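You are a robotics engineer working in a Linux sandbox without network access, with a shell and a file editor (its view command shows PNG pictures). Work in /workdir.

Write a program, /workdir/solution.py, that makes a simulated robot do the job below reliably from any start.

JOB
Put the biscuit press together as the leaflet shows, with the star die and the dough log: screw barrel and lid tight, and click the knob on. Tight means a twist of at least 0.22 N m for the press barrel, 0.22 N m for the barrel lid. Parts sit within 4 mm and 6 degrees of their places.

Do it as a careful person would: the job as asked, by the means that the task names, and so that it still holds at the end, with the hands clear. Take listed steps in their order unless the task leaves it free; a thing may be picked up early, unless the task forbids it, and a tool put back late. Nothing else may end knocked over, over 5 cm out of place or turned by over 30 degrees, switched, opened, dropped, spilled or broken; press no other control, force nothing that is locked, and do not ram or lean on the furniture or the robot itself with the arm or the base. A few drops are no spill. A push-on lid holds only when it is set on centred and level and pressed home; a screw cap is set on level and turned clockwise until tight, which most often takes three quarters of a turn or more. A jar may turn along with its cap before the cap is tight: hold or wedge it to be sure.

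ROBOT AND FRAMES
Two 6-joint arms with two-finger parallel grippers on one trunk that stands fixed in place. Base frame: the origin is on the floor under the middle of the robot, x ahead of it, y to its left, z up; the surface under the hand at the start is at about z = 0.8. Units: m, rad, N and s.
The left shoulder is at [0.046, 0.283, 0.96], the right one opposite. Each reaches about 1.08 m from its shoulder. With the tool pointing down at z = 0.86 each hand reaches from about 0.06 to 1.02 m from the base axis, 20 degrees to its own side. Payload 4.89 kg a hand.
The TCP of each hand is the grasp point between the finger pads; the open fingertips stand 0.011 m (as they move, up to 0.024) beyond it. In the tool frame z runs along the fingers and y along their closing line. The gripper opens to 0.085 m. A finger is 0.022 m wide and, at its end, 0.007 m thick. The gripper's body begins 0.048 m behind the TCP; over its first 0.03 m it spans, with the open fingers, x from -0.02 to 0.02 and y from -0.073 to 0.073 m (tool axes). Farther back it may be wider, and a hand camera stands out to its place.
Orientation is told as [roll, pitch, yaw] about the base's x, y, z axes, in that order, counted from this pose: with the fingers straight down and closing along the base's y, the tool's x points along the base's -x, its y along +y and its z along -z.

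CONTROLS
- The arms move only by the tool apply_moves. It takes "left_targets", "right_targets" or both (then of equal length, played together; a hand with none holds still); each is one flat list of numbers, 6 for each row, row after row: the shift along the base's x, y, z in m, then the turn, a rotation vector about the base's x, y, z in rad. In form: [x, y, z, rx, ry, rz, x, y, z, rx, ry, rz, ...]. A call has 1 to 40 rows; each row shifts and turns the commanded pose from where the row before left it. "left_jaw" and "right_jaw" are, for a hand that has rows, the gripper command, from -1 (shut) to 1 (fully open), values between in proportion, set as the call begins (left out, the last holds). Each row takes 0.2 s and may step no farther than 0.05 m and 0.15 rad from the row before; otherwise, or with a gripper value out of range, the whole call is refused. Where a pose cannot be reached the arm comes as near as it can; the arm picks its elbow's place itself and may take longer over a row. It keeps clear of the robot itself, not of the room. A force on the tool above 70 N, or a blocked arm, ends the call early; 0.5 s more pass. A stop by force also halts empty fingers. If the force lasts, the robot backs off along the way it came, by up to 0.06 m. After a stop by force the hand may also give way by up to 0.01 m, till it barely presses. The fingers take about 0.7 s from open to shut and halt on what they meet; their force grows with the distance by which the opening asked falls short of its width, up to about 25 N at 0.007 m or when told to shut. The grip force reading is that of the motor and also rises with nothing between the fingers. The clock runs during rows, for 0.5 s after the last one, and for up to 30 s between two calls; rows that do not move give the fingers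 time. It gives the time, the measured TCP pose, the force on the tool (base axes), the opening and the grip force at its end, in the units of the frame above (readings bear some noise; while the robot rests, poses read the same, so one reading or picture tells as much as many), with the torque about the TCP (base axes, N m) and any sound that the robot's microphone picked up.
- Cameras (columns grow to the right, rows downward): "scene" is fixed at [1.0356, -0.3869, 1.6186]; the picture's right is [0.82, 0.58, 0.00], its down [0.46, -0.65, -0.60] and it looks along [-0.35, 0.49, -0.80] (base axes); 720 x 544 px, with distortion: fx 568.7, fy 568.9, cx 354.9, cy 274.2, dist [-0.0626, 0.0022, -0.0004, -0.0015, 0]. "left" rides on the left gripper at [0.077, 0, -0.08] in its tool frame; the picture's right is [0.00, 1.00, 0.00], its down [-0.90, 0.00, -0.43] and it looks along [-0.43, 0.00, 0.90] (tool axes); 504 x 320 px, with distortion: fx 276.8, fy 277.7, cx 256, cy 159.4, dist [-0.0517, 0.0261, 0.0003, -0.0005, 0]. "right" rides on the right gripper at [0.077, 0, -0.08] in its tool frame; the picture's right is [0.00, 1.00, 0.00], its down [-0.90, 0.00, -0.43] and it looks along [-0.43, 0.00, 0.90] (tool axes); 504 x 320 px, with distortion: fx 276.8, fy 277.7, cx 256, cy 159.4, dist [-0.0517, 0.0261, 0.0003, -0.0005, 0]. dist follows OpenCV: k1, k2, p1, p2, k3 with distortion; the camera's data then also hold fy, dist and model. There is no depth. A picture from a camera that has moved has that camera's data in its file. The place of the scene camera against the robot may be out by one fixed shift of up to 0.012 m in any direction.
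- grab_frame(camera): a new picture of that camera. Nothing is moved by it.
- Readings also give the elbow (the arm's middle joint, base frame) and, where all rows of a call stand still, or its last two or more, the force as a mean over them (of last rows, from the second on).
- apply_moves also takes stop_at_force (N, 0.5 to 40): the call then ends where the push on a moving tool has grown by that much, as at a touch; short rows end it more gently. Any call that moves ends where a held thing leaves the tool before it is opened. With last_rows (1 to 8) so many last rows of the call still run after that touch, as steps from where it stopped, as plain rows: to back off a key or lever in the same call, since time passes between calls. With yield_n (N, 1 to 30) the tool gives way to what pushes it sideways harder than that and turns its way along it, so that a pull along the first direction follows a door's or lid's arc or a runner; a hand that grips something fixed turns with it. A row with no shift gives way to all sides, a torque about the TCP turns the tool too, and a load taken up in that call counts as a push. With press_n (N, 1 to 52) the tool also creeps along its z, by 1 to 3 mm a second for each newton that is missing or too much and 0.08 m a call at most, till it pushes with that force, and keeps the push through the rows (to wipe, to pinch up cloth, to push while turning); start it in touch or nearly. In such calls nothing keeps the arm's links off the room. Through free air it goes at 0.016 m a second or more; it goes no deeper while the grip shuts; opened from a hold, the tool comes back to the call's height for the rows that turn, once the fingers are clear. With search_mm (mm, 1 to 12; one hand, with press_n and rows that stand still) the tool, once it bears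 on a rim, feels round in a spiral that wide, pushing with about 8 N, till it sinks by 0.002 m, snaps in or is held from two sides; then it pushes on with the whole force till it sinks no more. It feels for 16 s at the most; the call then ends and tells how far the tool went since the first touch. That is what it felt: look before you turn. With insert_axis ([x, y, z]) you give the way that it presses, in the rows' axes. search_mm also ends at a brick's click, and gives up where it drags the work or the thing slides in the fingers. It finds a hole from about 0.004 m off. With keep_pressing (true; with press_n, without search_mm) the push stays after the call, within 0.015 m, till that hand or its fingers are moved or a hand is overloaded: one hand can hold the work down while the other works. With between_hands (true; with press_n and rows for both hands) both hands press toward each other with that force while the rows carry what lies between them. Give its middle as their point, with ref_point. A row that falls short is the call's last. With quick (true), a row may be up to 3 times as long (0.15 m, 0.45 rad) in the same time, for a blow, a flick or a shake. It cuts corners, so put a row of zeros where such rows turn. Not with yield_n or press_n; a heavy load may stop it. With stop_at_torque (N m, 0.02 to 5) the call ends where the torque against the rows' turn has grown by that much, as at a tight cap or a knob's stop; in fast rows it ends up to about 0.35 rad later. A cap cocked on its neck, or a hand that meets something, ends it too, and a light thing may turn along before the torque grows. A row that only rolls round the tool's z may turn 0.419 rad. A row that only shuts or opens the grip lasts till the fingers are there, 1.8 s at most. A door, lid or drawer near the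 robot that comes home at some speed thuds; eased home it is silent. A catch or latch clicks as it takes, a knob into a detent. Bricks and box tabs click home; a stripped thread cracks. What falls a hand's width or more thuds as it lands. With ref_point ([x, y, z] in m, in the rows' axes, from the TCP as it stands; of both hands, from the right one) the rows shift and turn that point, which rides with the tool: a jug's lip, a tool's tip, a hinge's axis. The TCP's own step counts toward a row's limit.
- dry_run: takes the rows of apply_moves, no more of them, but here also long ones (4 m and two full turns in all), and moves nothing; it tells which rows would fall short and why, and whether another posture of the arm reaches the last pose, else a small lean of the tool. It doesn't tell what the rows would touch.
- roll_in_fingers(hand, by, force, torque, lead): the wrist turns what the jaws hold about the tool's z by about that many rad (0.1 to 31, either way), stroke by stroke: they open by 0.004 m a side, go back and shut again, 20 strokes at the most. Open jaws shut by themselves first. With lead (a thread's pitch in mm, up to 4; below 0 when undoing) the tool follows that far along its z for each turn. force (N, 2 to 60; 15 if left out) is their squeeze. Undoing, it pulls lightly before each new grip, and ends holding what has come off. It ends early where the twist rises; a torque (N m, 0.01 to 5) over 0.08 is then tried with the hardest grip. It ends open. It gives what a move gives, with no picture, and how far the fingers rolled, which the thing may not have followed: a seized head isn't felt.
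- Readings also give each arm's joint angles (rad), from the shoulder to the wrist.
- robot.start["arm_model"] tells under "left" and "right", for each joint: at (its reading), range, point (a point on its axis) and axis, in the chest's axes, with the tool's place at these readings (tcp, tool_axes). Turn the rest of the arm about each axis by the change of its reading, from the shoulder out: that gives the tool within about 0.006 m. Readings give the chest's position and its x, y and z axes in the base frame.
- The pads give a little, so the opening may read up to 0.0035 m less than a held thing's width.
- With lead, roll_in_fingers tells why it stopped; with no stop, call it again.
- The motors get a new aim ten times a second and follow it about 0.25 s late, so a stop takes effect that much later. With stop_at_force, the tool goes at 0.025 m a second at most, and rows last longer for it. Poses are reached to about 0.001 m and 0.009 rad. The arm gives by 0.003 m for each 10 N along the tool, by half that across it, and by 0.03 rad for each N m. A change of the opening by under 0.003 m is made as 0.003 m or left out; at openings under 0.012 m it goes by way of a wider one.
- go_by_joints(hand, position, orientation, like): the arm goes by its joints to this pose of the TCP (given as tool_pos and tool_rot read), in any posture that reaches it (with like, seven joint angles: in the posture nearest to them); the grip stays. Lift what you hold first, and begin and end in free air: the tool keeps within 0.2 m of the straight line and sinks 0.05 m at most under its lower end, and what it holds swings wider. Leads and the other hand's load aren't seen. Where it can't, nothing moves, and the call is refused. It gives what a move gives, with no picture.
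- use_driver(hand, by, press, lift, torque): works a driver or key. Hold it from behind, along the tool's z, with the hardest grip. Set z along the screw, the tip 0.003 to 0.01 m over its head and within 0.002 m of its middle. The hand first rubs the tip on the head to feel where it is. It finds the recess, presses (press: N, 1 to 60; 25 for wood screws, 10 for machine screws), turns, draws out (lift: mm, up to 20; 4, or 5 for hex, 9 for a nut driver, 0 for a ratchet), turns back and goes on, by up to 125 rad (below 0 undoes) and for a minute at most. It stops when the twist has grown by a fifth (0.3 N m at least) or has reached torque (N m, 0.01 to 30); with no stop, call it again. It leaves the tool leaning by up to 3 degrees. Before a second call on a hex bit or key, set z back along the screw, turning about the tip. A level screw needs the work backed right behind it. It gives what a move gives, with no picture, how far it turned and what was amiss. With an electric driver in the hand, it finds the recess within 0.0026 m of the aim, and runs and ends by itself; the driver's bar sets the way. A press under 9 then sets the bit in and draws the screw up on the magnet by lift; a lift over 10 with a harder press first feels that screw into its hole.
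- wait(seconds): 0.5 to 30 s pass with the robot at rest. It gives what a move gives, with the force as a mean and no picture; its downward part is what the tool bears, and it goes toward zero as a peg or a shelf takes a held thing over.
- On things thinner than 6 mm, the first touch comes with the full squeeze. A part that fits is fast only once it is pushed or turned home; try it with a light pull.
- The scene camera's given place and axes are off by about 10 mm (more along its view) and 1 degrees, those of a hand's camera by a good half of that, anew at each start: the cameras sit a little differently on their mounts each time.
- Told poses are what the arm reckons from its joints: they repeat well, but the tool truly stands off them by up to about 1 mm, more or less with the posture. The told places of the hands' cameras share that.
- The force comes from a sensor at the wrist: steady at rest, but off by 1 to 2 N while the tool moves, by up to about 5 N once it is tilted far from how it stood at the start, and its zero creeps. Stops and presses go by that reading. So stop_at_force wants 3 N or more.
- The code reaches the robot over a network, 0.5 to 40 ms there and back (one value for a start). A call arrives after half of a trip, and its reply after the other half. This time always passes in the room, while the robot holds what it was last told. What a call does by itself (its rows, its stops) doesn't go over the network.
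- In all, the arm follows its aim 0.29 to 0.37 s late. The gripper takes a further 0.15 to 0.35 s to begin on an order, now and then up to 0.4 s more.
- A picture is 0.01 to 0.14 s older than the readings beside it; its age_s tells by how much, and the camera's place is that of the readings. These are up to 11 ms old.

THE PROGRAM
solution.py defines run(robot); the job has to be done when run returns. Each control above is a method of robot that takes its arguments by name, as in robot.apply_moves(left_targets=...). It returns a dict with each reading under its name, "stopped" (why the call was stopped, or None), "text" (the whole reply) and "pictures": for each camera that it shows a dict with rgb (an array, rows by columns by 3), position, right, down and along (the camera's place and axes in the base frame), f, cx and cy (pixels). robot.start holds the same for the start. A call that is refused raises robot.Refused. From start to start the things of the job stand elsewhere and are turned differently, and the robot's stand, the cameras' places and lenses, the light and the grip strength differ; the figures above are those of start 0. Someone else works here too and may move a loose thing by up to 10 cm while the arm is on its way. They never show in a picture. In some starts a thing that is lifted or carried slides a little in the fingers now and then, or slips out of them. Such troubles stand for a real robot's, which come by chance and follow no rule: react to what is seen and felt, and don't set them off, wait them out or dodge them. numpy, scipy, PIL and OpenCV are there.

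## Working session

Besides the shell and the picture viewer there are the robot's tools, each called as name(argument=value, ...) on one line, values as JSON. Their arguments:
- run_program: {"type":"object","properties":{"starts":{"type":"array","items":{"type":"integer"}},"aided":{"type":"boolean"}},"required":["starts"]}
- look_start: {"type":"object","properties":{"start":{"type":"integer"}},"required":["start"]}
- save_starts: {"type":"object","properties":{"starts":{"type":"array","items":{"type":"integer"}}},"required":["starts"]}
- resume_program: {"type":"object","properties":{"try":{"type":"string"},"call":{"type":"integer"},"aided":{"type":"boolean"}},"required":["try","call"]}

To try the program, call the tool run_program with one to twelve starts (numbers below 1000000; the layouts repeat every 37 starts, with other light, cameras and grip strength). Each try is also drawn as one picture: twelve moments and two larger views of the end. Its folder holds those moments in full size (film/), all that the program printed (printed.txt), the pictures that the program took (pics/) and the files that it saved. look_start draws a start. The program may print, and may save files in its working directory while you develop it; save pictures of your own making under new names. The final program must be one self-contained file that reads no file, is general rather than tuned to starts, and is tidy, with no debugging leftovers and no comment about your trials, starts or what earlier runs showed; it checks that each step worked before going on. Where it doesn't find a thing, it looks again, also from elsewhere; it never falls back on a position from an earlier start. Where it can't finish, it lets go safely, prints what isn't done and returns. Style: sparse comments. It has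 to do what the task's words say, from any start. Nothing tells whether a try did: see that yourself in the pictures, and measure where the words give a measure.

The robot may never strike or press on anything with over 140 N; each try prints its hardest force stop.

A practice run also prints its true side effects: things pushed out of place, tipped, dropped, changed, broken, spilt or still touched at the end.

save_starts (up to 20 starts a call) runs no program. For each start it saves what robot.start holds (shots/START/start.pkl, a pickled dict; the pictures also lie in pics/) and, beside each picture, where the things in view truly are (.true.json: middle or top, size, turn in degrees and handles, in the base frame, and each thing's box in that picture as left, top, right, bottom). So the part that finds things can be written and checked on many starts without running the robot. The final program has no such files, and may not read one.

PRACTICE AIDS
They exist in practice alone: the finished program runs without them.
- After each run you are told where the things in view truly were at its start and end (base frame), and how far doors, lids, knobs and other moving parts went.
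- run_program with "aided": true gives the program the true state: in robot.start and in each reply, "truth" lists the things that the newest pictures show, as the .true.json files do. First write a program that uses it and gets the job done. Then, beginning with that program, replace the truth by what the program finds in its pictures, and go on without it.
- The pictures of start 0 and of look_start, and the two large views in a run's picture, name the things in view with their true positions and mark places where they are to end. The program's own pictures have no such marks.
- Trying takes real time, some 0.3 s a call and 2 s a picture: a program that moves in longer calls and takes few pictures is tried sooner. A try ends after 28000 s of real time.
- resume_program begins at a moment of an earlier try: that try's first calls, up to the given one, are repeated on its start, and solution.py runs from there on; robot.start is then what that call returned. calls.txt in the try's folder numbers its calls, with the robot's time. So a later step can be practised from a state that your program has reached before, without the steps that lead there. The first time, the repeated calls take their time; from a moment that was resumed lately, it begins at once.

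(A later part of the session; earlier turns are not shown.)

```bash
cd /workdir; cat src/60_grasp.py src/70_job.py
```

```text
# ---------------------------------------------------------------- choosing grasps

@dataclass
class Grip:
    """Where a part may be pinched across its axis. Heights along the axis and depths in the fingers are in mm."""
    width: float
    band: tuple
    heights: tuple
    depths: tuple
    shifts: tuple = (0,)


GRIPS = {
    "die": Grip(0.046, (0, 12), (6,), (-1, 1, 2.8), (-6, -3, 0, 3, 6)),
    "barrel": Grip(0.049, (27, 88), (50, 62, 74), (8, 16)),
    "log": Grip(0.039, (2, 48), (25, 33, 41), (6, 11)),
    "piston": Grip(0.010, (12, 74), (24, 34, 46, 58, 69), (2, 6, 12), (-4, 0, 4)),
    "lid": Grip(0.058, (0, 16), (8,), (0, 2.5, 5), (-6, -3, 0, 3, 6)),
    "collar": Grip(0.0235, (0, 16), (8,), (0, 2.5, 5), (-6, -3, 0, 3, 6)),
    "knob": Grip(0.038, (16, 24.7), (20,), (2, 5, 8), (-4, 0, 4)),
}
SPINS = frame(spin(np.radians(np.arange(0, 360, 15))[:, None] * Z))


@dataclass
class Plan:
    cost: float = np.inf
    arm: Arm = None
    tool: np.ndarray = None
    opening: float = 0.0
    hold: np.ndarray = None


@cache
def holds(name):
    """Poses that the part may have in the hand, and what each costs."""
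    grip, poses, costs = GRIPS[name], [], []
    tip, spheres = tip_reach(grip.width), hand_spheres(grip.width + 0.008)
    band = np.arange(*grip.band, 0.5)[:, None] * Z * MM
    for lean, height, depth, shift in product(np.radians(range(-170, 181, 10)), grip.heights, grip.depths, grip.shifts):
        rot = spin(Y * lean) @ TOOL_DOWN
        pose = frame(rot, (shift * MM, 0, tip - depth * MM) - rot[:, 2] * height * MM)
        x, _, z = carry(pose, band).T
        contact = np.sum((np.abs(x) < 0.01) & (z < tip - MM) & (z > tip - 0.035)) / 2
        if contact >= 3.5 and (Thing(name, pose).distance(spheres[:, :3]) - spheres[:, 3]).min() > 0.003:
            poses.append(pose)
            costs.append(5 / contact + 0.03 * abs(shift) + 0.08 * (name == "log") * abs((height - 25) * np.sin(lean)))
    return np.array(poses), np.array(costs)


def tool_poses(poses, hold):
    """All the ways round in which the hand may hold a part that has one of these poses."""
    axes = np.reshape(poses, (-1, 4, 4))[:, :3, 2]
    level = unit(np.cross(Z, axes + X * 1e-6))
    parts = frame(np.stack([np.cross(level, axes), level, axes], -1), np.reshape(poses, (-1, 4, 4))[:, :3, 3])
    return (parts[:, None] @ SPINS).reshape(-1, 4, 4) @ inv(hold)


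def awkwardness(tools, limit):
    tilt, slant = angle(tools[..., :3, 2], -Z), np.abs(tools[..., 2, 1])
    return np.where((tilt < limit) & (slant < 0.55), 2 * (tilt / limit) ** 2 + 3 * slant, np.inf)


def upward(tools):
    """The steepest way up that doesn't move the fingers along their closing line."""
    return unit(Z - tools[..., 2, 1, None] * tools[..., :3, 1])


def best_pose(arm, tools, limit, lift, gaps, ignore, snug):
    """The cheapest of these tool poses that can be come down to from a lift above, and its cost."""
    costs = awkwardness(tools, limit)
    tools, costs = tools[costs < np.inf], costs[costs < np.inf]
    q = np.array([arm.linkage.solve(shifted(tools, upward(tools) * lift * share)) for share in (0, 0.3, 0.65, 1, 1.2)])
    costs += 0.04 * np.abs(q[0, :, 5]) + 0.3 * np.maximum(0.7 - q[4, :, 2], 0) + np.maximum(0.5 - q[0, :, 4], 0)
    costs[~(np.abs(np.diff(q, axis=0)).max((0, 2)) < 0.5)] = np.inf
    best, order = (np.inf, None), np.argsort(costs)
    for first in range(0, len(order), 24):
        batch = order[first:first + 24]
        batch = batch[costs[batch] < best[0]]
        free = np.full(len(batch), FAR)
        for level, gap in [(0, gaps[0]), (0, gaps[1]), (1, gaps[1]), (2, gaps[1]), (3, gaps[1])]:
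            if len(batch):
                free = np.minimum(free, arm.clearance(q[level, batch], gap, None, ignore, snug))
                free[arm.clearance(q[level, batch], gap, None, ignore) < 0.8 * MM] = 0
                batch, free = batch[free > 0.0025], free[free > 0.0025]
        if len(batch):
            totals = costs[batch] + 0.012 / free
            best = min(best, (totals.min(), tools[batch[np.argmin(totals)]]), key=lambda pair: pair[0])
    return best


def hover_height(thing, tool):
    fingertips = carry(tool, np.array([(x, 0, tip_reach(0)) for x in (-0.011, 0.011)]))
    return max(carry(thing.pose, thing.shape.corners)[:, 2].max() - fingertips[:, 2].min(), 0.015) + 0.022


def set_down_pose(arm, name, hold, goals, limit, lift):
    width = GRIPS[name].width
    return best_pose(arm, tool_poses(goals, hold), limit, lift, (width, width + 0.012), [name],
                     ["board", "stand", *arm.room.assembled])


def plan_move(room, thing, goals, limit, lift):
    """The best way for one hand to pick the thing up and give it one of the goal poses, tilted by limit at most."""
    ends = [thing.pose]
    if thing.name in TWO_ENDED and thing.axis[2] < 0.4:
        ends.append(along(-thing.axis, thing.foot + thing.axis * thing.shape.height))
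    poses, costs = holds(thing.name)
    picks = [tool_poses(ends, hold) for hold in poses]
    least = np.array([awkwardness(tool_poses(goals[:1], hold), limit).min() for hold in poses])
    bounds = costs + least + [awkwardness(tools, 1.15).min() for tools in picks]
    best, width = Plan(), GRIPS[thing.name].width
    for index in np.argsort(bounds):
        for arm, play in product(room.arms, (0.016, 0.008)):
            extra = 0.008 / play
            if bounds[index] + extra + 0.6 >= best.cost:
                continue
            lift_off = hover_height(thing, picks[index][np.argmin(awkwardness(picks[index], 1.15))])
            pick, tool = best_pose(arm, picks[index], 1.15, lift_off, (width, width + play), [thing.name], ["board"])
            if costs[index] + pick + least[index] + extra + 0.3 < best.cost:
                place, _ = set_down_pose(arm, thing.name, poses[index], goals, limit, lift)
                if costs[index] + pick + place + extra < best.cost:
                    best = Plan(costs[index] + pick + place + extra, arm, tool, width + play, poses[index])
    return best


def free_spots(room, name, margin, count=5):
    """Level places with room round them, near the press."""
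    board, press = room.things["board"], room.things["stand"].foot
    points = GRID[::3, ::3].reshape(-1, 3)
    points = points[(np.linalg.norm(points - press, axis=1) < 0.32) & (points[:, 0] < board.foot[0] + 0.2)]
    inset = -np.max(np.abs(carry(inv(board.pose), points)[:, :2]) - board.shape.high[:2], 1)
    points[inset > 0, 2] = BOARD_TOP
    room_round = np.min([room.clutter.distance(points + Z * 0.02)]
                        + [np.minimum(thing.distance(points + Z * 0.01), thing.distance(points + Z * 0.05))
                           for thing in room.things.values() if thing.name not in (name, "board")], 0)
    reach = np.min([np.linalg.norm((points - arm.linkage.base)[:, :2], axis=1) for arm in room.arms], 0)
    value = np.minimum(room_round, 0.085) - 0.5 * np.maximum(reach - 0.78, 0) - 0.04 * (inset < 0)
    value[(np.abs(inset) < margin + 0.008) | (room_round < margin + 0.012)] = -np.inf
    spots = []
    while len(spots) < count and value.max() > -np.inf:
        spots.append(points[np.argmax(value)])
        value[np.linalg.norm(points - spots[-1], axis=1) < 0.06] = -np.inf
    return spots


def upright_goals(room, name):
    return np.array([frame(pos=spot) for spot in free_spots(room, name, SHAPES[name].radius)])


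def lying_goals(room, name):
    """Poses on its side with the top end toward either arm, from which the part can be stood up."""
    shape, goals = SHAPES[name], []
    tilt = np.radians({"barrel": 97, "piston": 104, "knob": 64}.get(name, 90))
    for spot, side in product(free_spots(room, name, shape.reach), (-1, 1)):
        pose = along(heading(side * 1.9) * np.sin(tilt) + Z * np.cos(tilt), (0, 0, 0))
        corners = carry(pose, shape.corners)
        goals.append(shifted(pose, spot - np.r_[corners.mean(0)[:2], corners[:, 2].min()]))
    return np.array(goals)


# ---------------------------------------------------------------- the job

@dataclass
class Step:
    """How a part goes on. Heights are those of its foot above the stand's, in mm."""
    clear: float       # above this it is free of the press
    entry: float       # here it meets its seat, bore or rod
    release: float     # here it is let go
    sure: float        # below this it has surely gone in
    rest: float        # here it comes to rest
    touch: bool = True


STEPS = {
    "die": Step(75, 75, 72.5, 73.7, 72),
    "barrel": Step(84, 75, 68, 71.5, 68),
    "log": Step(150, 150, 122, 135, 84, touch=False),
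    "piston": Step(150, 150, 135.5, 140, 134, touch=False),
    "lid": Step(209, 198, 145, 147.7, 145),
    "collar": Step(209, 209, 156, 170, 156),
    "knob": Step(209, 209, 199.5, 203, 198, touch=False),
}
HOVER = 0.014
FEELERS = [radius * MM * heading(np.arange(count) * 2 * np.pi / count) for radius, count in ((0, 2), (0.8, 5), (0, 1), (1.8, 8))]
ROD = np.array([0.0007, 0.0007, 1e-4, 0.007, 0.007, 1e-4])


def on_press(room, height):
    return frame(pos=room.things["stand"].foot + Z * height * MM)


def set_stand(room, stand):
    room.things["stand"] = stand
    for name, height in room.assembled.items():
        room.things[name] = Thing(name, on_press(room, height))


def look_over(room, offset, distance, count):
    board = room.things.get("board")
    centre = board.middle if board else np.array([0.7, 0, TABLE])
    views = []
    for arm in room.arms:
        views += arm.look_around(centre + np.multiply(offset, (1, -arm.linkage.sign, 1)), distance, count)
        arm.park()
    return views


def find_bearings(room):
    """From high up: finds the board and the leaflet, and calibrates the cameras on the board."""
    views = [View(room, "scene")]
    for offset in (-0.03, 0.1, 0), (0.05, 0.25, 0), (-0.1, 0.0, 0):
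        board = find_board(views)
        room.things = {"board": board} if board else {}
        views += look_over(room, offset, 0.43, 2)
        board = find_board(views) or board
        if board:
            room.things = {"board": board}
            calibrate(room, [board], views, ROUGH + FINE)
            room.things["leaflet"] = find_leaflet(room, views)
            if min(agreement(board, views), room.things["leaflet"].score) > 0.3:
                return views
    raise Trouble("the board and the leaflet are not to be seen")


def survey(room):
    """Forgets where everything is and finds it anew."""
    room.unknown_below, room.clutter = TABLE + TALLEST_THING, None
    views = find_bearings(room)
    stand = search(room, "stand", views)
    if stand.score > 0.7 * FOUND:
        set_stand(room, stand)
    if "stand" in room.things or not room.assembled:
        room.unknown_below = TABLE + Clutter.LEVELS[-1]
    wanted = [name for name in ("stand", *LOOSE_THINGS) if name not in room.assembled]
    for offset in (0.02, 0.15, 0), (0.12, 0.27, 0), (-0.08, 0.05, 0):
        views += look_over(room, offset, 0.3, 3)
        calibrate(room, [room.things["board"]], views, FINE)
        for name in wanted:
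            thing = search(room, name, views)
            if thing.score > FOUND:
                room.things[name] = thing
                if name == "stand":
                    calibrate(room, [room.things["board"], thing], views, FINE[1:])
                    set_stand(room, thing)
        wanted = [name for name in wanted if name not in room.things and name in ("stand", *STEPS)]
        if not wanted:
            break
    if "stand" not in room.things:
        raise Trouble("the stand is not to be seen")
    room.unknown_below, room.clutter = TABLE, Clutter()
    room.clutter.carve(views, room.things.values())
    for arm in room.arms:
        views += arm.look_around(room.things["stand"].middle, 0.16, 4)
        arm.park()
    flat = [thing for thing in room.things.values() if thing.axis[2] > 0.9999 and thing.name not in ("leaflet", *room.assembled)]
    calibrate(room, flat, views, FINE + FINE[1:])
    set_stand(room, room.things["stand"])


def nearer_arm(room, point):
    arm = min(room.arms, key=lambda each: np.linalg.norm(each.linkage.base - point))
    arm.other.park()
    return arm


def locate(room, name):
    """A close look at a loose part, which follows it if it has been moved."""
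    for _ in range(3):
        before = room.things.get(name)
        if before is None:
            break
        arm = nearer_arm(room, before.middle)
        views = arm.look_around(before.middle, 0.17, 3)
        thing = identify(room, name, before.middle, views, before.pose)
        if thing.score > 1.3 * FOUND and np.linalg.norm(thing.middle - before.middle) < 0.03:
            thing.pose = shifted(thing.pose, -Z * np.clip(gap_under(room, thing), -0.003, 0.003) * (abs(thing.axis[2]) < 0.9999))
            room.things[name] = thing
            room.clutter.carve(views, room.things.values())
            return thing
        room.mistaken.append(before)
        thing = search(room, name, arm.look_around(before.middle, 0.28, 3))
        if thing.score < FOUND:
            break
        room.things[name] = thing
    raise Trouble(f"the {name} is not to be seen")


def sight(arm, hover, target, gap):
    """Two views of the target with the hand turned as it will work: from straight above, and from the hover pose."""
    aside = (target - carry(hover, CAMERA_AT[None])[0]) * (1, 1, 0)
    aside *= min(1, 0.075 / np.linalg.norm(aside))
    views = []
    for offset in aside + Z * 0.005, aside / 2 + Z * 0.01, Z * 0.03 - aside / 2:
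        q = arm.linkage.solve(shifted(hover, offset))[None]
        if not np.isnan(q).any() and arm.clearance(q, gap)[0] > 0.008 and arm.travel(shifted(hover, offset), gap):
            views.append(arm.look())
            break
    if not arm.travel(hover, gap):
        raise Trouble(f"the {arm.name} arm finds no way")
    return views + [arm.look()]


def approach(arm, goal, tolerance=0.6 * MM):
    """Comes down to a pose, and on the last millimetres takes out what the joints' friction leaves of the error."""
    up = upward(goal)
    stopped = arm.slide(shifted(goal, up * 0.003), 0.01, stop_at_force=6)["stopped"]
    for _ in range(5):
        miss = difference(arm.pose, goal)
        miss[:3] -= up * (miss[:3] @ up)
        if stopped or np.linalg.norm(miss[:3]) < tolerance:
            break
        stopped = arm.slide(shifted(nudged(arm.pose, 0.6 * miss), -up * 0.6 * MM), stop_at_force=6)["stopped"]
    return not stopped and not sink(arm, (arm.pose - goal)[:3, 3] @ up, 0.002, 6, up)


def sink(arm, depth, step=MM, force=3, up=Z):
    """Goes straight down; tells whether it met something."""
    return bool(arm.slide(shifted(arm.pose, -up * depth), step, stop_at_force=force)["stopped"])


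def shut_on_dough(arm):
    """One short stroke to just under the log's width. Jaws that overrun and come back leave it a little narrower."""
    room = arm.room
    for _ in range(4):
        arm.set_jaws(room.dough_gap + 0.005)
        replies = [arm.follow([shifted(arm.pose, Z * 0.5 * MM)], room.dough_gap), room.call("wait", seconds=1)]
        if any(reply["stopped"] or abs(reply[f"{arm.name}_finger_gap"] - room.dough_gap) > 0.002 for reply in replies):
            room.dough_gap -= MM
        elif arm.gap < room.dough_gap + 0.6 * MM:
            return


def pick(room, thing, plan):
    arm, name, others = plan.arm, thing.name, room.things.values()
    arm.other.park()
    lift = upward(plan.tool) * hover_height(thing, plan.tool)
    before = thing.middle
    views = sight(arm, shifted(plan.tool, lift), before, plan.opening)
    slack = SIGHTED if abs(thing.axis[2]) > 0.9999 else np.maximum(SIGHTED, (0, 0, 0, 0.02, 0.02, 0))
    fit(thing, views, FINE, slack, others)
    if agreement(thing, views[-1:], others) < 0.4 * thing.score:
        raise Moved(f"the {name} is no longer where it was")
    tool = shifted(plan.tool, thing.middle - before)
    arm.slide(shifted(tool, lift * 0.7))
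    if not approach(arm, tool):
        raise Trouble(f"the fingers met something beside the {name}")
    views.append(arm.look())
    fit(thing, views, FINE, slack, others)
    if agreement(thing, views[-1:], others) < 0.3 * thing.score:
        arm.slide(shifted(tool, lift))
        raise Moved(f"the {name} is not between the fingers")
    hold = inv(arm.pose) @ thing.pose
    if name == "log":
        shut_on_dough(arm)
    elif abs(arm.set_jaws(0)[f"{arm.name}_finger_gap"] - GRIPS[name].width) > 0.004:
        arm.set_jaws(plan.opening)
        raise Trouble(f"the fingers missed the {name}")
    if name in TWO_ENDED and hold[:3, 2] @ plan.hold[:3, 2] < 0:
        hold = along(-hold[:3, 2], hold[:3, 3] + hold[:3, 2] * thing.shape.height)
    arm.load = Thing(name, along(hold[:3, 2] * (1, 0, 1), hold[:3, 3] * (1, 0, 1)))
    del room.things[name]
    arm.slide(shifted(tool, lift), 0.01)
    arm.check_load()


def watch(arm, anchors=()):
    """Measures how the held part lies in the fingers, with the other hand's camera looking on from the side."""
    room, held = arm.room, arm.carried
    views = [arm.look()]
    views += arm.other.look_around(held.middle - Z * 0.008, 0.15, 2, views, (15, 30, 45))
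    views[0] = arm.look()
    arm.other.park()
    arm.check_load()
    others, slack = room.things.values(), HELD * (1, 0.1 if held.name == "log" else 1, 1, 1, 1, 1)
    if anchors and max(register(view, anchors, [*others, held]) for view in views) < FOUND:
        raise Trouble("the press is no longer where it was")
    tries = [fit(Thing(held.name, shifted(held.pose, -Z * sunk)), views, reaches + FINE, slack, others, arm.pose[:3, :3])
             for sunk, reaches in ((0, FINE), (0, ROUGH[3:]), (0.004, FINE), (0.008, ROUGH[2:]))]
    for thing in tries:
        thing.score = agreement(thing, views, others)
    best = max(tries, key=lambda thing: thing.score)
    arm.load.score = best.score
    if best.score > 0.6 * FOUND:
        arm.load.pose = inv(arm.pose) @ best.pose
    return views


def aim(arm, foot, axis=Z):
    """The tool pose, turned as little as may be, that gives the held part this foot and axis."""
    rot = turn_between(arm.carried.axis, axis) @ arm.pose[:3, :3]
    return frame(rot, foot - rot @ arm.load.foot)


def let_go(room, arm, lift):
    thing = room.things[arm.load.name] = arm.carried
    arm.load = None
    arm.set_jaws(GRIPS[thing.name].width + 0.012)
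    arm.slide(shifted(arm.pose, upward(arm.pose) * lift), 0.015)


def set_down(room, arm, goals):
    """Puts the held part on a free spot."""
    name = arm.load.name
    _, tool = set_down_pose(arm, name, arm.load.pose, goals, 1.45, 0.04)
    if tool is None or not arm.travel(shifted(tool, Z * 0.025)):
        raise Trouble(f"there is no place to put the {name} down")
    goal = tool @ arm.load.pose
    watch(arm)
    tool = aim(arm, goal[:3, 3], goal[:3, 2])
    arm.slide(shifted(tool, Z * 0.012))
    sink(arm, 0.014 if name == "log" else 0.02)
    let_go(room, arm, hover_height(arm.carried, arm.pose))


def next_move(room, thing):
    """A plan to take the part to the press, or else to free spots. A part that is hemmed in may be brushed free."""
    step = STEPS[thing.name]
    for room.leeway in 0, 0.004, 0.008:
        plan = plan_move(room, thing, on_press(room, step.release)[None], 0.62, (step.clear - step.release) * MM + HOVER)
        spots = None
        for goals in upright_goals, lying_goals:
            if plan.cost > 9 and spots is None:
                poses = goals(room, thing.name)
                detour = plan_move(room, thing, poses, 1.42, 0.04) if len(poses) else Plan()
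                if detour.cost < plan.cost - 1:
                    plan, spots = detour, poses
        if plan.arm:
            break
    room.leeway = 0.0
    if plan.arm is None:
        raise Trouble(f"neither hand can get at the {thing.name}")
    return plan, spots


def fetch(room, name):
    """Gets the part into a hand that can put it on the press, standing it up or moving it first if need be."""
    for _ in range(6):
        thing = locate(room, name)
        for arm in room.arms:
            arm.park()
        plan, spots = next_move(room, thing)
        try:
            pick(room, thing, plan)
        except Moved:
            continue
        if spots is None:
            return plan.arm
        set_down(room, plan.arm, spots)
    raise Trouble(f"the {name} can't be taken the right way up")


def press_anchors(room):
    return [room.things[name] for name in ("lid", "barrel", "stand") if name in ("stand", *room.assembled)]


def find_mouth(room, arm, step):
    """Measures the held part against the press; gives the point over which it is to go down."""
    views = watch(arm, press_anchors(room))
    if arm.load.score < 0.6 * FOUND:
        raise Trouble(f"the {arm.load.name} is not to be seen in the fingers")
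    mouth = on_press(room, step.entry)[:3, 3]
    if "piston" in room.assembled:
        rod = fit(Thing("piston", room.things["piston"].pose), views, FINE + FINE, ROD, [*room.things.values(), arm.carried])
        mouth[:2] = (rod.foot + rod.axis * rod.shape.height)[:2]
    return mouth


def insert(room, arm):
    """Lowers the held part into its place, feeling round for it if it catches."""
    name, step = arm.load.name, STEPS[arm.load.name]
    lift = (step.clear - step.release) * MM + HOVER
    _, tool = set_down_pose(arm, name, arm.load.pose, on_press(room, step.release)[None], 0.9, lift)
    if tool is None or not arm.travel(shifted(tool, Z * lift)):
        raise Trouble(f"the {name} can't be brought over the press")

    def above(height):
        return (arm.carried.foot - room.things["stand"].foot)[2] - height * MM

    for feelers in FEELERS:
        for _ in range(3):
            mouth = find_mouth(room, arm, step)
            hover = aim(arm, mouth + Z * ((step.clear - step.entry) * MM + HOVER))
            miss = difference(arm.pose, hover)
            arm.slide(hover)
            if np.linalg.norm(miss[:3]) < 0.006 and np.linalg.norm(miss[3:]) < 0.05:
                break
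        for feeler in feelers:
            if step.clear > step.entry:
                approach(arm, aim(arm, mouth + feeler + Z * (step.clear - step.entry + 2) * MM))
            if approach(arm, aim(arm, mouth + feeler + Z * 0.002), 0.35 * MM) and not sink(arm, 0.006, 0.7 * MM):
                if step.entry - step.release > 10:
                    arm.slide(aim(arm, on_press(room, step.release + 5)[:3, 3]), 0.003, stop_at_force=4)
                sink(arm, above(step.release - 3 * step.touch))
            if name == "log":
                watch(arm, press_anchors(room))
            if above(step.sure) < 0:
                let_go(room, arm, lift)
                return
            arm.slide(shifted(arm.pose, Z * max(0.005, 0.006 - above(step.entry))), 0.004)
        arm.slide(hover, 0.01)
    raise Trouble(f"the {name} won't go in")
```

```bash
cd /workdir; cat src/80_finish.py; cat src/20_shapes.py src/40_fit.py
```

```text
def stands_on_press(room, name, height):
    """Looks closely at the press; tells whether the part stands on it, level, with its foot at this height."""
    top = on_press(room, height)[:3, 3] + Z * SHAPES[name].height
    room.things.setdefault(name, Thing(name, on_press(room, height)))
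    views = nearer_arm(room, top).look_around(top, 0.15, 3)
    room.assembled.pop(name, None)
    others = room.things.values()
    set_stand(room, fit(room.things["stand"], views, FINE + FINE, FLAT, others, riders=[room.things[n] for n in room.assembled]))
    for view in views:
        register(view, press_anchors(room), others)
    place = on_press(room, height)
    tries = [fit(Thing(name, shifted(place, Z * up)), views, FINE + FINE, SEATED, others) for up in (0, 0.003, 0.006)]
    for thing in tries:
        thing.score = agreement(thing, views, others)
    thing = room.things[name] = max(tries, key=lambda each: each.score)
    if thing.score < 0.7 * FOUND:
        del room.things[name]
    elif (np.linalg.norm(thing.middle - Thing(name, place).middle) < (0.008 if name == "log" else 0.0025)
          and (angle(thing.axis, Z) < 0.07 or name == "log")):
        room.assembled[name] = height
        set_stand(room, room.things["stand"])
    return name in room.assembled


def align(arm, names):
    """Takes a look at the press from where the hand is; gives how far it stands off from where it was thought to be."""
    parts = [Thing(name, arm.room.things[name].pose) for name in names]
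    blockers = [thing for thing in arm.room.things.values() if thing.name not in names] + parts
    views = [arm.look()]
    fit(parts[0], views, FINE + FINE, SIGHTED, blockers, riders=parts[1:])
    if max(agreement(part, views, blockers) for part in parts) < 0.6 * FOUND:
        raise Trouble("the press is no longer where it was")
    return parts[0].foot - arm.room.things[names[0]].foot


# ---------------------------------------------------------------- screwing

PITCH = 3
TWIST = 0.32
THREADS = {"barrel": (62, 78), "lid": (139, 23.5)}  # height of the foot when tight, and of the TCP above the foot


def screwing_pose(room, name):
    """An arm and its pose along the press's axis, with the wrist free to roll either way."""
    tcp = room.things[name].foot + Z * THREADS[name][1] * MM
    for lean in 0, 0.015, 0.03, 0.045:
        for arm in sorted(room.arms, key=lambda each: np.linalg.norm(each.linkage.base - tcp)):
            axis = unit(np.cross(tcp - arm.linkage.base, Z))
            tools = frame(spin(axis * lean) @ TOOL_DOWN, tcp) @ SPINS
            rolls = np.abs(arm.linkage.solve(shifted(tools, Z * 0.004))[:, 5])
            if not np.isnan(rolls).all():
                return arm, tools[np.nanargmin(rolls)]
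    raise Trouble(f"neither hand can reach round the {name}")


def screw(room, name):
    arm, tool = screwing_pose(room, name)
    arm.other.park()
    if not arm.travel(shifted(tool, Z * 0.004), OPEN):
        raise Trouble(f"the {arm.name} arm finds no way to the {name}")
    if not approach(arm, shifted(tool, align(arm, [name, "stand"]))):
        raise Trouble(f"the fingers met something beside the {name}")
    stops = 0
    for _ in range(4):
        reply = room.call("roll_in_fingers", hand=arm.name, by=20, force=25, torque=TWIST, lead=PITCH)
        stops += "torque asked for" in reply["text"]
        if stops == 2:
            break
    arm.slide(frame(tool[:3, :3], arm.pose[:3, 3] + Z * 0.004), gap=OPEN)
    loose, tight = room.assembled[name], THREADS[name][0]
    if stands_on_press(room, name, tight) and stops == 2:
        return
    if name in room.things:
        room.assembled[name] = np.clip((room.things[name].foot - room.things["stand"].foot)[2] / MM, tight, loose)
    raise Trouble(f"the {name} is not screwed tight")


# ---------------------------------------------------------------- clicking the knob on

ROD_HEIGHT = 184
ROD_GAP = 0.034
ROD_LIFT = 0.003
STACK = ("lid", "barrel", "collar", "piston", "knob")


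def backed(tool, distance):
    return shifted(tool, -tool[..., :3, 2] * distance)


def rod_pinches(room):
    """Arms and their level poses for pinching the rod between collar and knob, best first."""
    yaw, dip, over = np.array(list(product(np.radians(range(0, 360, 10)), np.radians((0, 3, 6)), (0, np.pi)))).T
    rot = spin(Z * yaw[:, None]) @ spin(Y * (dip[:, None] - np.pi / 2)) @ TOOL_DOWN @ spin(Z * over[:, None])
    tools = frame(rot, on_press(room, ROD_HEIGHT)[:3, 3] - rot[:, :, 2] * (tip_reach(0.01) - 0.008))
    options = []
    for arm in room.arms:
        q = np.array([arm.linkage.solve(shifted(backed(tools, back), Z * up)) for back, up in ((0, 0), (0, -0.01), (0.03, 0), (0.06, 0))])
        for i in np.flatnonzero(np.abs(q - q[0]).max((0, 2)) < 0.6):
            free = arm.clearance(q[:, i], ROD_GAP, ignore=STACK).min()
            cost = 10 * dip[i] + 2 * (rot[i, 2, 0] > 0) + 3 * max(0.6 - q[:, i, 4].min(), 0) + 0.1 * abs(q[0, i, 5])
            if free > 0.008:
                options.append((cost + 0.03 / free, arm, tools[i]))
    return [option[1:] for option in sorted(options, key=lambda option: option[0])]


def pinch_rod(arm, tool):
    """Feels for the lid's top, grips the rod just above the collar, and lifts the piston off the dough."""
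    tool = shifted(tool, align(arm, STACK))
    if any(arm.slide(shifted(backed(tool, back), -Z * 0.006), 0.006, stop_at_force=5)["stopped"] for back in (0.025, 0)):
        raise Trouble("the fingers met something beside the rod")
    if not sink(arm, 0.016):
        raise Trouble("the fingers did not meet the lid")
    tool[2, 3] = arm.pose[2, 3] + SHAPES["collar"].height + MM
    for _ in range(2):
        arm.slide(tool)
    arm.set_jaws(0)
    if abs(arm.gap - GRIPS["piston"].width) > 0.003:
        raise Trouble("the fingers missed the rod")
    arm.slide(shifted(arm.pose, Z * ROD_LIFT))


def press_knob(room, arm):
    """Presses on the knob with shut fingers until it snaps."""
    top = room.things["knob"].foot + Z * (SHAPES["knob"].height + ROD_LIFT)
    tools = np.concatenate([tool_poses(frame(pos=top), frame(spin(Y * lean) @ TOOL_DOWN, (-0.01 * np.sign(lean), 0, tip_reach(0))))
                            for lean in np.radians(range(-40, 41, 10))])
    _, tool = best_pose(arm, tools, 0.8, 0.025, (0, 0), ["knob"], STACK)
    if tool is None or not arm.travel(shifted(tool, Z * 0.025), 0):
        raise Trouble(f"the {arm.name} arm finds no way to the knob")
    try:
        approach(arm, shifted(tool, Z * 0.004))
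        unloaded = arm.read("ft_force")[2]
        if sink(arm, 0.01):
            touch = arm.pose[2, 3]
            while arm.read("ft_force")[2] - unloaded < 32 and touch - arm.pose[2, 3] < ROD_LIFT + 0.004:
                reply = arm.follow([shifted(arm.pose, -Z * 1.5 * MM)] * 3)
                if "snap" in reply["text"]:
                    return
        raise Trouble("the knob did not click")
    finally:
        arm.slide(shifted(tool, Z * 0.03))


def click(room):
    """One hand holds the rod, so that the push doesn't go into the dough, while the other presses the knob on."""
    for arm in room.arms:
        arm.park()
    for arm, tool in rod_pinches(room)[:12]:
        if arm.travel(backed(tool, 0.06), ROD_GAP):
            break
    else:
        raise Trouble("neither hand can get at the rod")
    try:
        pinch_rod(arm, tool)
        press_knob(room, arm.other)
    finally:
        arm.slide(shifted(arm.pose, Z * min(tool[2, 3] - arm.pose[2, 3], 0)))
        arm.set_jaws(ROD_GAP + 0.012)
        arm.slide(backed(tool, 0.06), 0.01)
    arm.other.park()
    if not stands_on_press(room, "knob", STEPS["knob"].rest - 1):
        raise Trouble("the knob is not in its place")


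# ---------------------------------------------------------------- from start to end

def assemble(room, name):
    rest = STEPS[name].rest
    if name not in room.things:
        stands_on_press(room, name, rest)
    if name not in room.assembled:
        insert(room, fetch(room, name))
        if not stands_on_press(room, name, rest):
            raise Trouble(f"the {name} is not in its place")
    if name in THREADS:
        screw(room, name)
    if name == "knob":
        click(room)


def withdraw(room):
    """Puts down whatever is held and takes both hands out of the way."""
    for arm in room.arms:
        if arm.load:
            arm.other.park()
            set_down(room, arm, upright_goals(room, arm.load.name))
    for arm in sorted(room.arms, key=lambda each: each.pose[2, 3]):
        try:
            arm.park()
        except Trouble:
            arm.rise(TABLE + 0.36)
            arm.park()


def run(robot):
    room, left = Room(robot), list(STEPS)
    for arm in room.arms:
        arm.rise(TABLE + 0.36)
    failures = 0
    while left and failures < 5:
        try:
            withdraw(room)
            survey(room)
            while left:
                assemble(room, left[0])
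                left, failures = left[1:], 0
        except (Trouble, robot.Refused) as trouble:
            print(f"Looking again: {trouble}")
            failures += 1
    try:
        withdraw(room)
    except (Trouble, robot.Refused) as trouble:
        print(f"The hands may not be clear: {trouble}")
    print("Not done: " + ", ".join(left) if left else "The press is put together.")


# ---------------------------------------------------------------- the things

class Piece:
    """A solid lofted through rings of corners, with samples along all its edges."""

    def __init__(self, rings, spacing):
        beside, above = np.roll(rings, -1, 1), np.roll(rings, -1, 0)
        faces = unit(np.cross(np.roll(beside, -1, 0) - rings, above - beside))
        start, run, one, other = (np.stack(pair).reshape(-1, 3) for pair in (
            (rings, rings), (beside - rings, above - rings),
            (faces, faces), (np.roll(faces, 1, 0), np.roll(faces, 1, 1))))
        length = np.linalg.norm(run, axis=1)
        counts = np.ceil(length / spacing).astype(int)
        edge = np.repeat(np.arange(len(counts)), counts)
        share = (np.concatenate([np.arange(n) for n in counts]) + 0.5) / counts[edge]
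        self.samples = np.stack([start[edge] + share[:, None] * run[edge], unit(run)[edge], one[edge], other[edge]], 1)
        self.corners = rings.reshape(-1, 3)


class Block(Piece):
    def __init__(self, size, centre, lean=0.0):
        self.half, self.place = np.array(size) * MM / 2, frame(spin(Y * lean), np.array(centre) * MM)
        square = np.array([(1, 1), (-1, 1), (-1, -1), (1, -1)])
        rings = np.array([np.c_[square * scale, np.full(4, z)] for scale, z in ((0, -1), (1, -1), (1, 1), (0, 1))])
        super().__init__(carry(self.place, rings * self.half), max(0.003, self.half.max() * 0.042))

    def distance(self, points):
        beyond = np.abs((points - self.place[:3, 3]) @ self.place[:3, :3]) - self.half
        return np.linalg.norm(np.maximum(beyond, 0), axis=-1) + np.minimum(beyond.max(-1), 0)


class Turned(Piece):
    """A body of revolution; its profile is (radius, height) in mm, anticlockwise."""
    CELL, MARGIN = 0.25, 40

    def __init__(self, profile, x=0.0):
        profile = np.array(profile, float)
        self.place = X * x * MM
        around = heading(np.linspace(0, 2 * np.pi, int(np.clip(profile[:, 0].max() / 2, 5, 14)) * 4, endpoint=False))
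        super().__init__((profile[:, :1, None] * around + profile[:, 1:, None] * Z) * MM + self.place, 0.004)
        self.origin = np.array([0, profile[:, 1].min() - self.MARGIN])
        solid = np.zeros(((profile.max(0) + self.MARGIN - self.origin) / self.CELL).astype(int), np.uint8)
        cv2.fillPoly(solid, [np.round((profile - self.origin) / self.CELL).astype(np.int32)[:, ::-1].copy()], 1)
        self.table = (ndimage.distance_transform_edt(1 - solid) - ndimage.distance_transform_edt(solid)) * self.CELL

    def distance(self, points):
        r = np.hypot(points[..., 0] - self.place[0], points[..., 1]) / (MM * self.CELL)
        z = (points[..., 2] / MM - self.origin[1]) / self.CELL
        i, j = np.clip(r, 0, self.table.shape[0] - 1), np.clip(z, 0, self.table.shape[1] - 1)
        return (self.table[(i + 0.5).astype(int), (j + 0.5).astype(int)] + np.hypot(r - i, z - j) * self.CELL) * MM


class Shape:
    def __init__(self, colour, *pieces):
        self.colour, self.pieces = colour, pieces
        self.samples = np.concatenate([p.samples for p in pieces])
        self.crease = np.sum(self.samples[:, 2] * self.samples[:, 3], 1) < 0.6
        self.corners = np.concatenate([p.corners for p in pieces])
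        self.low, self.high = self.corners.min(0), self.corners.max(0)
        self.middle = (self.low + self.high) / 2
        self.radius, self.height = self.high[0], self.high[2]
        self.reach = np.linalg.norm(self.corners - self.middle, axis=1).max()

    def distance(self, points):
        return np.min([p.distance(points) for p in self.pieces], 0)


def tube(inner, outer, bottom, top):
    return [(inner, bottom), (outer, bottom), (outer, top), (inner, top)]


SHAPES = {
    "board": Shape("blue", Block((280, 440, 12), (0, 0, 6))),
    "leaflet": Shape("grey", Block((3, 421, 302), (-75.8, 0, 135.3), lean=-0.526)),
    "stand": Shape("red", Block((129.4, 109.4, 12.6), (0, 0, 6.3)),
                   *(Block((29.6, 23.2, 7), (x, 0, 57.2)) for x in (-46.8, 46.8)),
                   *(Turned(tube(0, 5.4, 12.6, 64.7), x) for x in (-52.3, 52.3)),
                   Turned(tube(18.7, 33.9, 53.7, 60.7)),
                   Turned([(17.7, 60.7), (26.5, 60.7), (26.5, 74.5), (24.2, 74.5), (24.2, 72.1), (17.7, 72.1)])),
    "die": Shape("yellow", Turned(tube(0, 22.6, 0, 11.6))),
    "flower die": Shape("green", Turned(tube(0, 22.6, 0, 11.8))),
    "ribbon die": Shape("white", Turned(tube(0, 22.9, 0, 11.6))),
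    "barrel": Shape("grey", Turned([(28.4, 0), (32.1, 0), (32.1, 25.8), (24.5, 26.2), (24.5, 87.8), (21.1, 87.8),
                                    (21.1, 22), (28.4, 22)])),
    "log": Shape("tan", Turned([(0, 0), (17.5, 0), (19.5, 2), (19.5, 48.4), (17.5, 50.4), (0, 50.4)])),
    "piston": Shape("white", Turned(tube(0, 20.3, 0, 11.3)), Turned(tube(0, 4.8, 11.3, 74))),
    "lid": Shape("black", Turned([(25.5, 0), (29, 0), (29, 16.4), (5.6, 16.4), (5.6, 11), (25.5, 11)])),
    "collar": Shape("yellow", Turned(tube(5.6, 12, 0, 15.8))),
    "knob": Shape("black", Turned([(5.5, 0), (10.7, 0), (10.7, 15), (18.8, 15.8), (18.8, 24.7), (13, 27.8), (6, 29.2),
                                   (0, 29.6), (0, 11), (5.5, 11)])),
}


@dataclass(eq=False)
class Thing:
    name: str
    pose: np.ndarray
    score: float = 0.0

    @property
    def shape(self):
        return SHAPES[self.name]

    @property
    def axis(self):
        return self.pose[:3, 2]

    @property
    def foot(self):
        return self.pose[:3, 3]

    @property
    def middle(self):
        return self.foot + self.pose[:3, :3] @ self.shape.middle

    def distance(self, points):
        return self.shape.distance((points - self.foot) @ self.pose[:3, :3])


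# ---------------------------------------------------------------- fitting shapes to pictures

LOOSE = np.array([0.03, 0.03, 0.02, 0.6, 0.6, 0.6])
FLAT = np.array([0.03, 0.03, 1e-5, 1e-4, 1e-4, 0.6])
SIGHTED = np.array([0.003, 0.003, 1e-5, 1e-4, 1e-4, 0.02])
SEATED = np.array([0.003, 0.003, 0.004, 0.05, 0.05, 0.001])
HELD = np.array([0.005, 0.002, 0.005, 0.01, 0.15, 0.01])
SHAKEN = np.array([0.001, 0.001, 0.001, 0.002, 0.002, 0.002])
ROUGH, FINE = (28, 20, 14, 9, 6), (4, 3, 2, 2)


def robust_step(rows, offsets, weights, slack, drift):
    """Least squares that shrugs off wrong matches, with a spring toward where each unknown began."""
    step = np.zeros(len(slack))
    for width in 0.75, 0.4, 0.25:
        weighted = rows.T * 4 * weights / (1 + ((offsets - rows @ step) / width) ** 2)
        step = np.linalg.solve(weighted @ rows + np.diag(slack ** -2.0), weighted @ offsets - drift / slack ** 2)
    return step


def fit(thing, views, reaches, slack=LOOSE, others=(), axes=np.eye(3), riders=()):
    """Moves the thing until its edges lie on those in the pictures; slack is its freedom along and about the axes."""
    drift = np.zeros(6)
    for reach in reaches:
        seen = filter(None, (view.edges(each, others, reach > FINE[0]) for view in views for each in (thing, *riders)))
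        found = [(edges.points, *edges.pull(reach)) for edges in seen]
        if not found:
            break
        points, rates, offsets, weights = map(np.concatenate, zip(*found))
        middle = thing.middle
        step = robust_step(np.c_[rates @ axes, np.cross(points - middle, rates) @ axes], offsets, weights, slack, drift)
        drift += step
        for each in thing, *riders:
            each.pose = frame(spin(axes @ step[3:]), middle + axes @ step[:3]) @ shifted(each.pose, -middle)
    return thing


def agreement(thing, views, others=()):
    """From 0 to 1: how well the pictures bear out the thing's edges and colour where it is thought to be."""
    sharp, coloured = [], []
    for edges in filter(None, (view.edges(thing, others) for view in views)):
        offsets, weights = edges.search(2)
        sharp.append(weights * np.exp(-(offsets / 1.2) ** 2))
        inside, outside = edges.read(edges.colour, (-2.5, 2.5))[edges.outline].T
        coloured.append(inside * (1 - 0.7 * outside))
    if not sharp or len(np.concatenate(coloured)) < 15:
        return 0.0
    return float(np.concatenate(sharp).mean() * np.sqrt(np.concatenate(coloured).mean()))


def register(view, anchors, others):
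    """Corrects the place of one view's camera so that the anchors appear where they are held to be."""
    twins = [Thing(anchor.name, anchor.pose) for anchor in anchors]
    others = [thing for thing in others if thing not in anchors] + twins
    fit(twins[0], [view], FINE + FINE, SHAKEN, others, riders=twins[1:])
    score = max(agreement(twin, [view], others) for twin in twins)
    view.told = anchors[0].pose @ inv(twins[0].pose) @ view.told
    return score


def calibrate(room, things, views, reaches):
    """Finds how the cameras sit on their mounts, along with the poses of things that stand flat."""
    cameras = list(room.mounts)
    slack = np.concatenate([[0.01] * 3 + [0.02] * 3] * len(cameras)
                           + [[0.0003] * 3 + [0.0005] * 3] * len(views) + [FLAT] * len(things))
    for reach in reaches:
        found = []
        for (v, view), (t, thing) in product(enumerate(views), enumerate(things)):
            edges = view.edges(thing, room.things.values(), reach > FINE[0])
            if edges:
                (rates, offsets, weights), points, rot = edges.pull(reach), edges.points, view.pose[:3, :3]
                rows = np.zeros((len(points), len(slack) // 6, 6))
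                rows[:, cameras.index(view.camera)] = -np.c_[rates @ rot, np.cross(points - view.eye, rates) @ rot]
                rows[:, len(cameras) + v] = rows[:, cameras.index(view.camera)]
                rows[:, t - len(things)] = np.c_[rates, np.cross(points - thing.foot, rates)]
                found.append((rows.reshape(len(points), -1), offsets, weights))
        if not found:
            return
        drift = np.zeros(len(slack))
        drift[:6 * len(cameras)] = np.ravel([difference(np.eye(4), room.mounts[camera]) for camera in cameras])
        steps = robust_step(*map(np.concatenate, zip(*found)), slack, drift).reshape(-1, 6)
        for camera, step in zip(cameras, steps):
            room.mounts[camera] = room.mounts[camera] @ nudged(np.eye(4), step)
        for thing, step in zip(things, steps[-len(things):]):
            thing.pose = nudged(thing.pose, step)
```

```bash
cd /workdir/dev; cat t7.py; cat run.py; cat rec.py; cat sub.py; ls ../runs | awk -F_ '{print $1}' | uniq -c | tail -8 | tr '\n' ' '; du -sh ../runs; df -h /workdir | tail -1
```

```text
from run import *
import os
rows=[]
for d in sorted(glob.glob('/workdir/runs/02[06]_*')):
    n=os.path.basename(d); R=Run(n); room=R.room(0); prev=R.rec[0][2]
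    for i,(k,a,q) in enumerate(R.rec):
        if k!='apply_moves': continue
        st=q['state']['things'].get('leaflet')
        lean=[l for l in q['text'].split('\n') if 'leant' in l or 'blocked' in l]
        if lean: print(n,i,lean[0])
        if st:
            edge=carry(st[0],np.concatenate([p.samples[:,0] for p in SHAPES['leaflet'].pieces])); edge=edge[edge[:,2]>1.0]
            for arm in room.arms:
                t=a.get(arm.name+'_targets')
                if not t: continue
                room.reading=prev; p=arm.pose; P=[]
                for r in np.reshape(t,(-1,6)): p=nudged(p,r); P.append(p)
                Q=arm.linkage.solve(np.array(P)); room.reading=q; Q=np.r_[Q,[arm.joints]] if not q['stopped'] else arm.joints[None]
                Q=Q[~np.isnan(Q).any(1)]
                _,el,wr,off,_=arm.linkage.chain(Q); b=arm.linkage.base
                for part,(A,B,O) in enumerate(((b+0*el,el,off),(el,wr,0*off))):
                    ax=unit(B-A); inw=-unit(off); dn=np.cross(ax,inw); dn*=-np.sign(dn[:,2:])
                    rel=edge[None]-(A+O)[:,None]; u,v,w=(np.einsum('npk,nk->np',rel,e) for e in (ax,inw,dn))
                    L=np.linalg.norm((B-A)[0]); dist=np.sqrt(v**2+w**2+np.maximum(np.maximum(-u,u-L),0)**2)
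                    j=np.unravel_index(dist.argmin(),dist.shape); rows.append((part,dist[j],u[j],v[j],w[j],bool(lean),n,i))
        prev=q
for part in 0,1:
    print('part',part,'dist along inward below')
    rr=sorted([r for r in rows if r[0]==part],key=lambda r:r[1]); seen=set()
    for r in rr[:400]:
        key=(r[6],round(r[3]*50),round(r[4]*100),r[5])
        if key not in seen and (len(seen)<12 or r[5]): seen.add(key); print(np.round(np.array(r[1:5])*1000),*r[5:])
"""R=Run('018_start2'); room=R.room(call); v=R.view(room,call)"""
from data import *
from rec import record
class Run:
    def __init__(s,name): s.rec,s.files=record(name); s.rb=Fake(); s.rb.start=s.rec[0][2]
    def reading(s,i): return s.rec[i][2] if 'left_tool_rot' in s.rec[i][2] else s.reading(i-1)
    def room(s,i):
        room=Room(s.rb); room.reading=s.reading(i); st=s.rec[i][2].get('state')
        if st:
            room.things={n:Thing(n,*p) for n,p in st['things'].items()}; room.mounts=dict(st['mounts']); room.gains=dict(st['gains']); room.assembled=dict(st['assembled']); room.truth=st['truth']; room.unknown_below=st['unknown']
            for a,l in zip(room.arms,st['loads']): a.load=l and Thing(*l)
        return room
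    def view(s,room,i):
        keep=room.reading; room.reading=s.reading(i); r=s.rec[i][2]; cam=s.rec[i][1]['camera']
        s.rb.pic=dict(r['pictures'][cam],rgb=cv2.imread(s.files[i])[...,::-1]); v=View(room,cam); v.call=i; room.reading=keep
        return v
    def cluttered(s,i):
        """room at call i with the clutter carved from the first survey's views and the last three"""
        room=s.room(i); pics=[k for k in sorted(s.files) if k<=i]
        n=next((j for j,k in enumerate(pics) if s.rec[k][2]['state']['unknown']<.801),len(pics))
        room.clutter=Clutter(); first=s.room(pics[min(n,len(pics)-1)]).things
        room.clutter.carve([s.view(room,k) for k in pics[:n]],first.values())
        room.clutter.carve([s.view(room,k) for k in pics[-3:]],room.things.values())
        return room
import pickle,glob,cv2,numpy as np
def record(run):
    f=open('/workdir/runs/%s/rec.pkl'%run,'rb'); rec=[]
    try:
        while True: rec.append(pickle.load(f))
    except EOFError: pass
    if len(rec)==1: rec=rec[0]
    files=[f for f in sorted(glob.glob('/workdir/runs/%s/pics/*.png'%run),key=lambda f:int(f.split('/')[-1].split('_')[0])) if not f.split('/')[-1].startswith('000_')]
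    calls=[i for i,r in enumerate(rec) if r[0]=='grab_frame']
    return rec,dict(zip(calls,files))
def sub(f,a,b,n=1):
    import glob
    f=glob.glob('/workdir/src/%s*'%f)[0] if not f.endswith('.py') else f
    s=open(f).read(); assert a in s,(f,a); open(f,'w').write(s.replace(a,b) if n==0 else s.replace(a,b,n))
      1 019       4 020       1 021       1 022       1 023       1 024       1 025      12 026 1.5G	../runs
/dev/vda        252G  2.9G   79G   4% /
```

```bash
cd /workdir/dev; timeout 500 python3 t7.py 2>&1 | cut -c1-200 | head -60
```

```text
020_start14 176 the left upper arm leant on something, up to 4 N
020_start14 501 the left upper arm leant on something, up to 7 N
020_start14 503 the left upper arm leant on something, up to 5 N
020_start14 518 the right upper arm leant on something, up to 24 N
026_start1 210 the left upper arm leant on something, up to 5 N
026_start11 184 the right upper arm leant on something, up to 24 N
026_start11 186 the right upper arm leant on something, up to 21 N
026_start11 479 the right upper arm leant on something, up to 19 N
026_start11 481 the right upper arm leant on something, up to 17 N
026_start11 486 the right upper arm leant on something, up to 50 N
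026_start11 488 the right upper arm leant on something, up to 46 N
026_start13 68 the left upper arm leant on something, up to 4 N
026_start3 66 the left upper arm leant on something, up to 24 N
026_start3 379 the left upper arm leant on something, up to 10 N
026_start4 56 the right upper arm leant on something, up to 19 N
026_start4 58 the right upper arm leant on something, up to 30 N
026_start4 59 the right upper arm leant on something, up to 47 N
026_start4 60 the right upper arm leant on something, up to 48 N
026_start4 61 the right upper arm leant on something, up to 53 N
026_start4 63 the right upper arm leant on something, up to 56 N
026_start4 64 the right upper arm leant on something, up to 56 N
026_start4 65 the right upper arm leant on something, up to 22 N
026_start4 399 the left upper arm leant on something, up to 5 N
026_start4 400 the left upper arm leant on something, up to 7 N
026_start4 402 the left upper arm leant on something, up to 7 N
026_start4 403 the left upper arm leant on something, up to 6 N
026_start5 368 the right upper arm leant on something, up to 70 N
026_start5 369 the right upper arm leant on something, up to 24 N
026_start5 421 the right upper arm leant on something, up to 45 N
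026_start5 423 the right upper arm leant on something, up to 38 N
026_start8 418 the right forearm leant on something, up to 4 N
part 0 dist along inward below
[ 62. 376.   8.  62.] True 026_start4 63
[ 63. 377.   7.  63.] True 026_start11 486
[ 65. 364.   9.  64.] True 026_start5 421
[ 68. 353. -25.  63.] True 026_start11 184
[ 69. 375.   9.  68.] True 026_start4 58
[ 70. 366.   6.  69.] True 026_start5 368
[ 71. 375.   7.  71.] True 026_start11 479
[ 73. 329. -47.  56.] False 026_start11 384
[ 74. 360.  -3.  74.] True 026_start13 68
[ 77. 367.  -0.  77.] False 020_start2 67
[ 78. 361.   8.  77.] False 026_start11 123
[ 78. 369.  -0.  78.] False 026_start13 66
[ 81. 364. -34.  73.] True 026_start4 400
[ 84. 364. -34.  77.] True 026_start4 403
[ 85. 403. -49.  70.] True 026_start3 66
[ 86. 427. -37.  78.] True 020_start14 176
[ 86. 409. -32.  80.] True 026_start3 379
[ 86. 416. -70.  51.] True 020_start14 501
[ 88. 367.  16.  87.] True 026_start11 488
[ 89. 354.   4.  89.] True 026_start5 369
[ 94. 422. -77.  54.] True 020_start14 518
[ 98. 346. -26.  95.] True 026_start11 186
[ 99. 418. -86.  49.] True 026_start1 210
[102. 367.  13. 101.] True 026_start4 65
part 1 dist along inward below
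[67. 70. -6. 67.] False 026_start3 339
[ 74.  54. -32.  67.] False 020_start31 497
[78. 15. -3. 77.] False 020_start2 361
```

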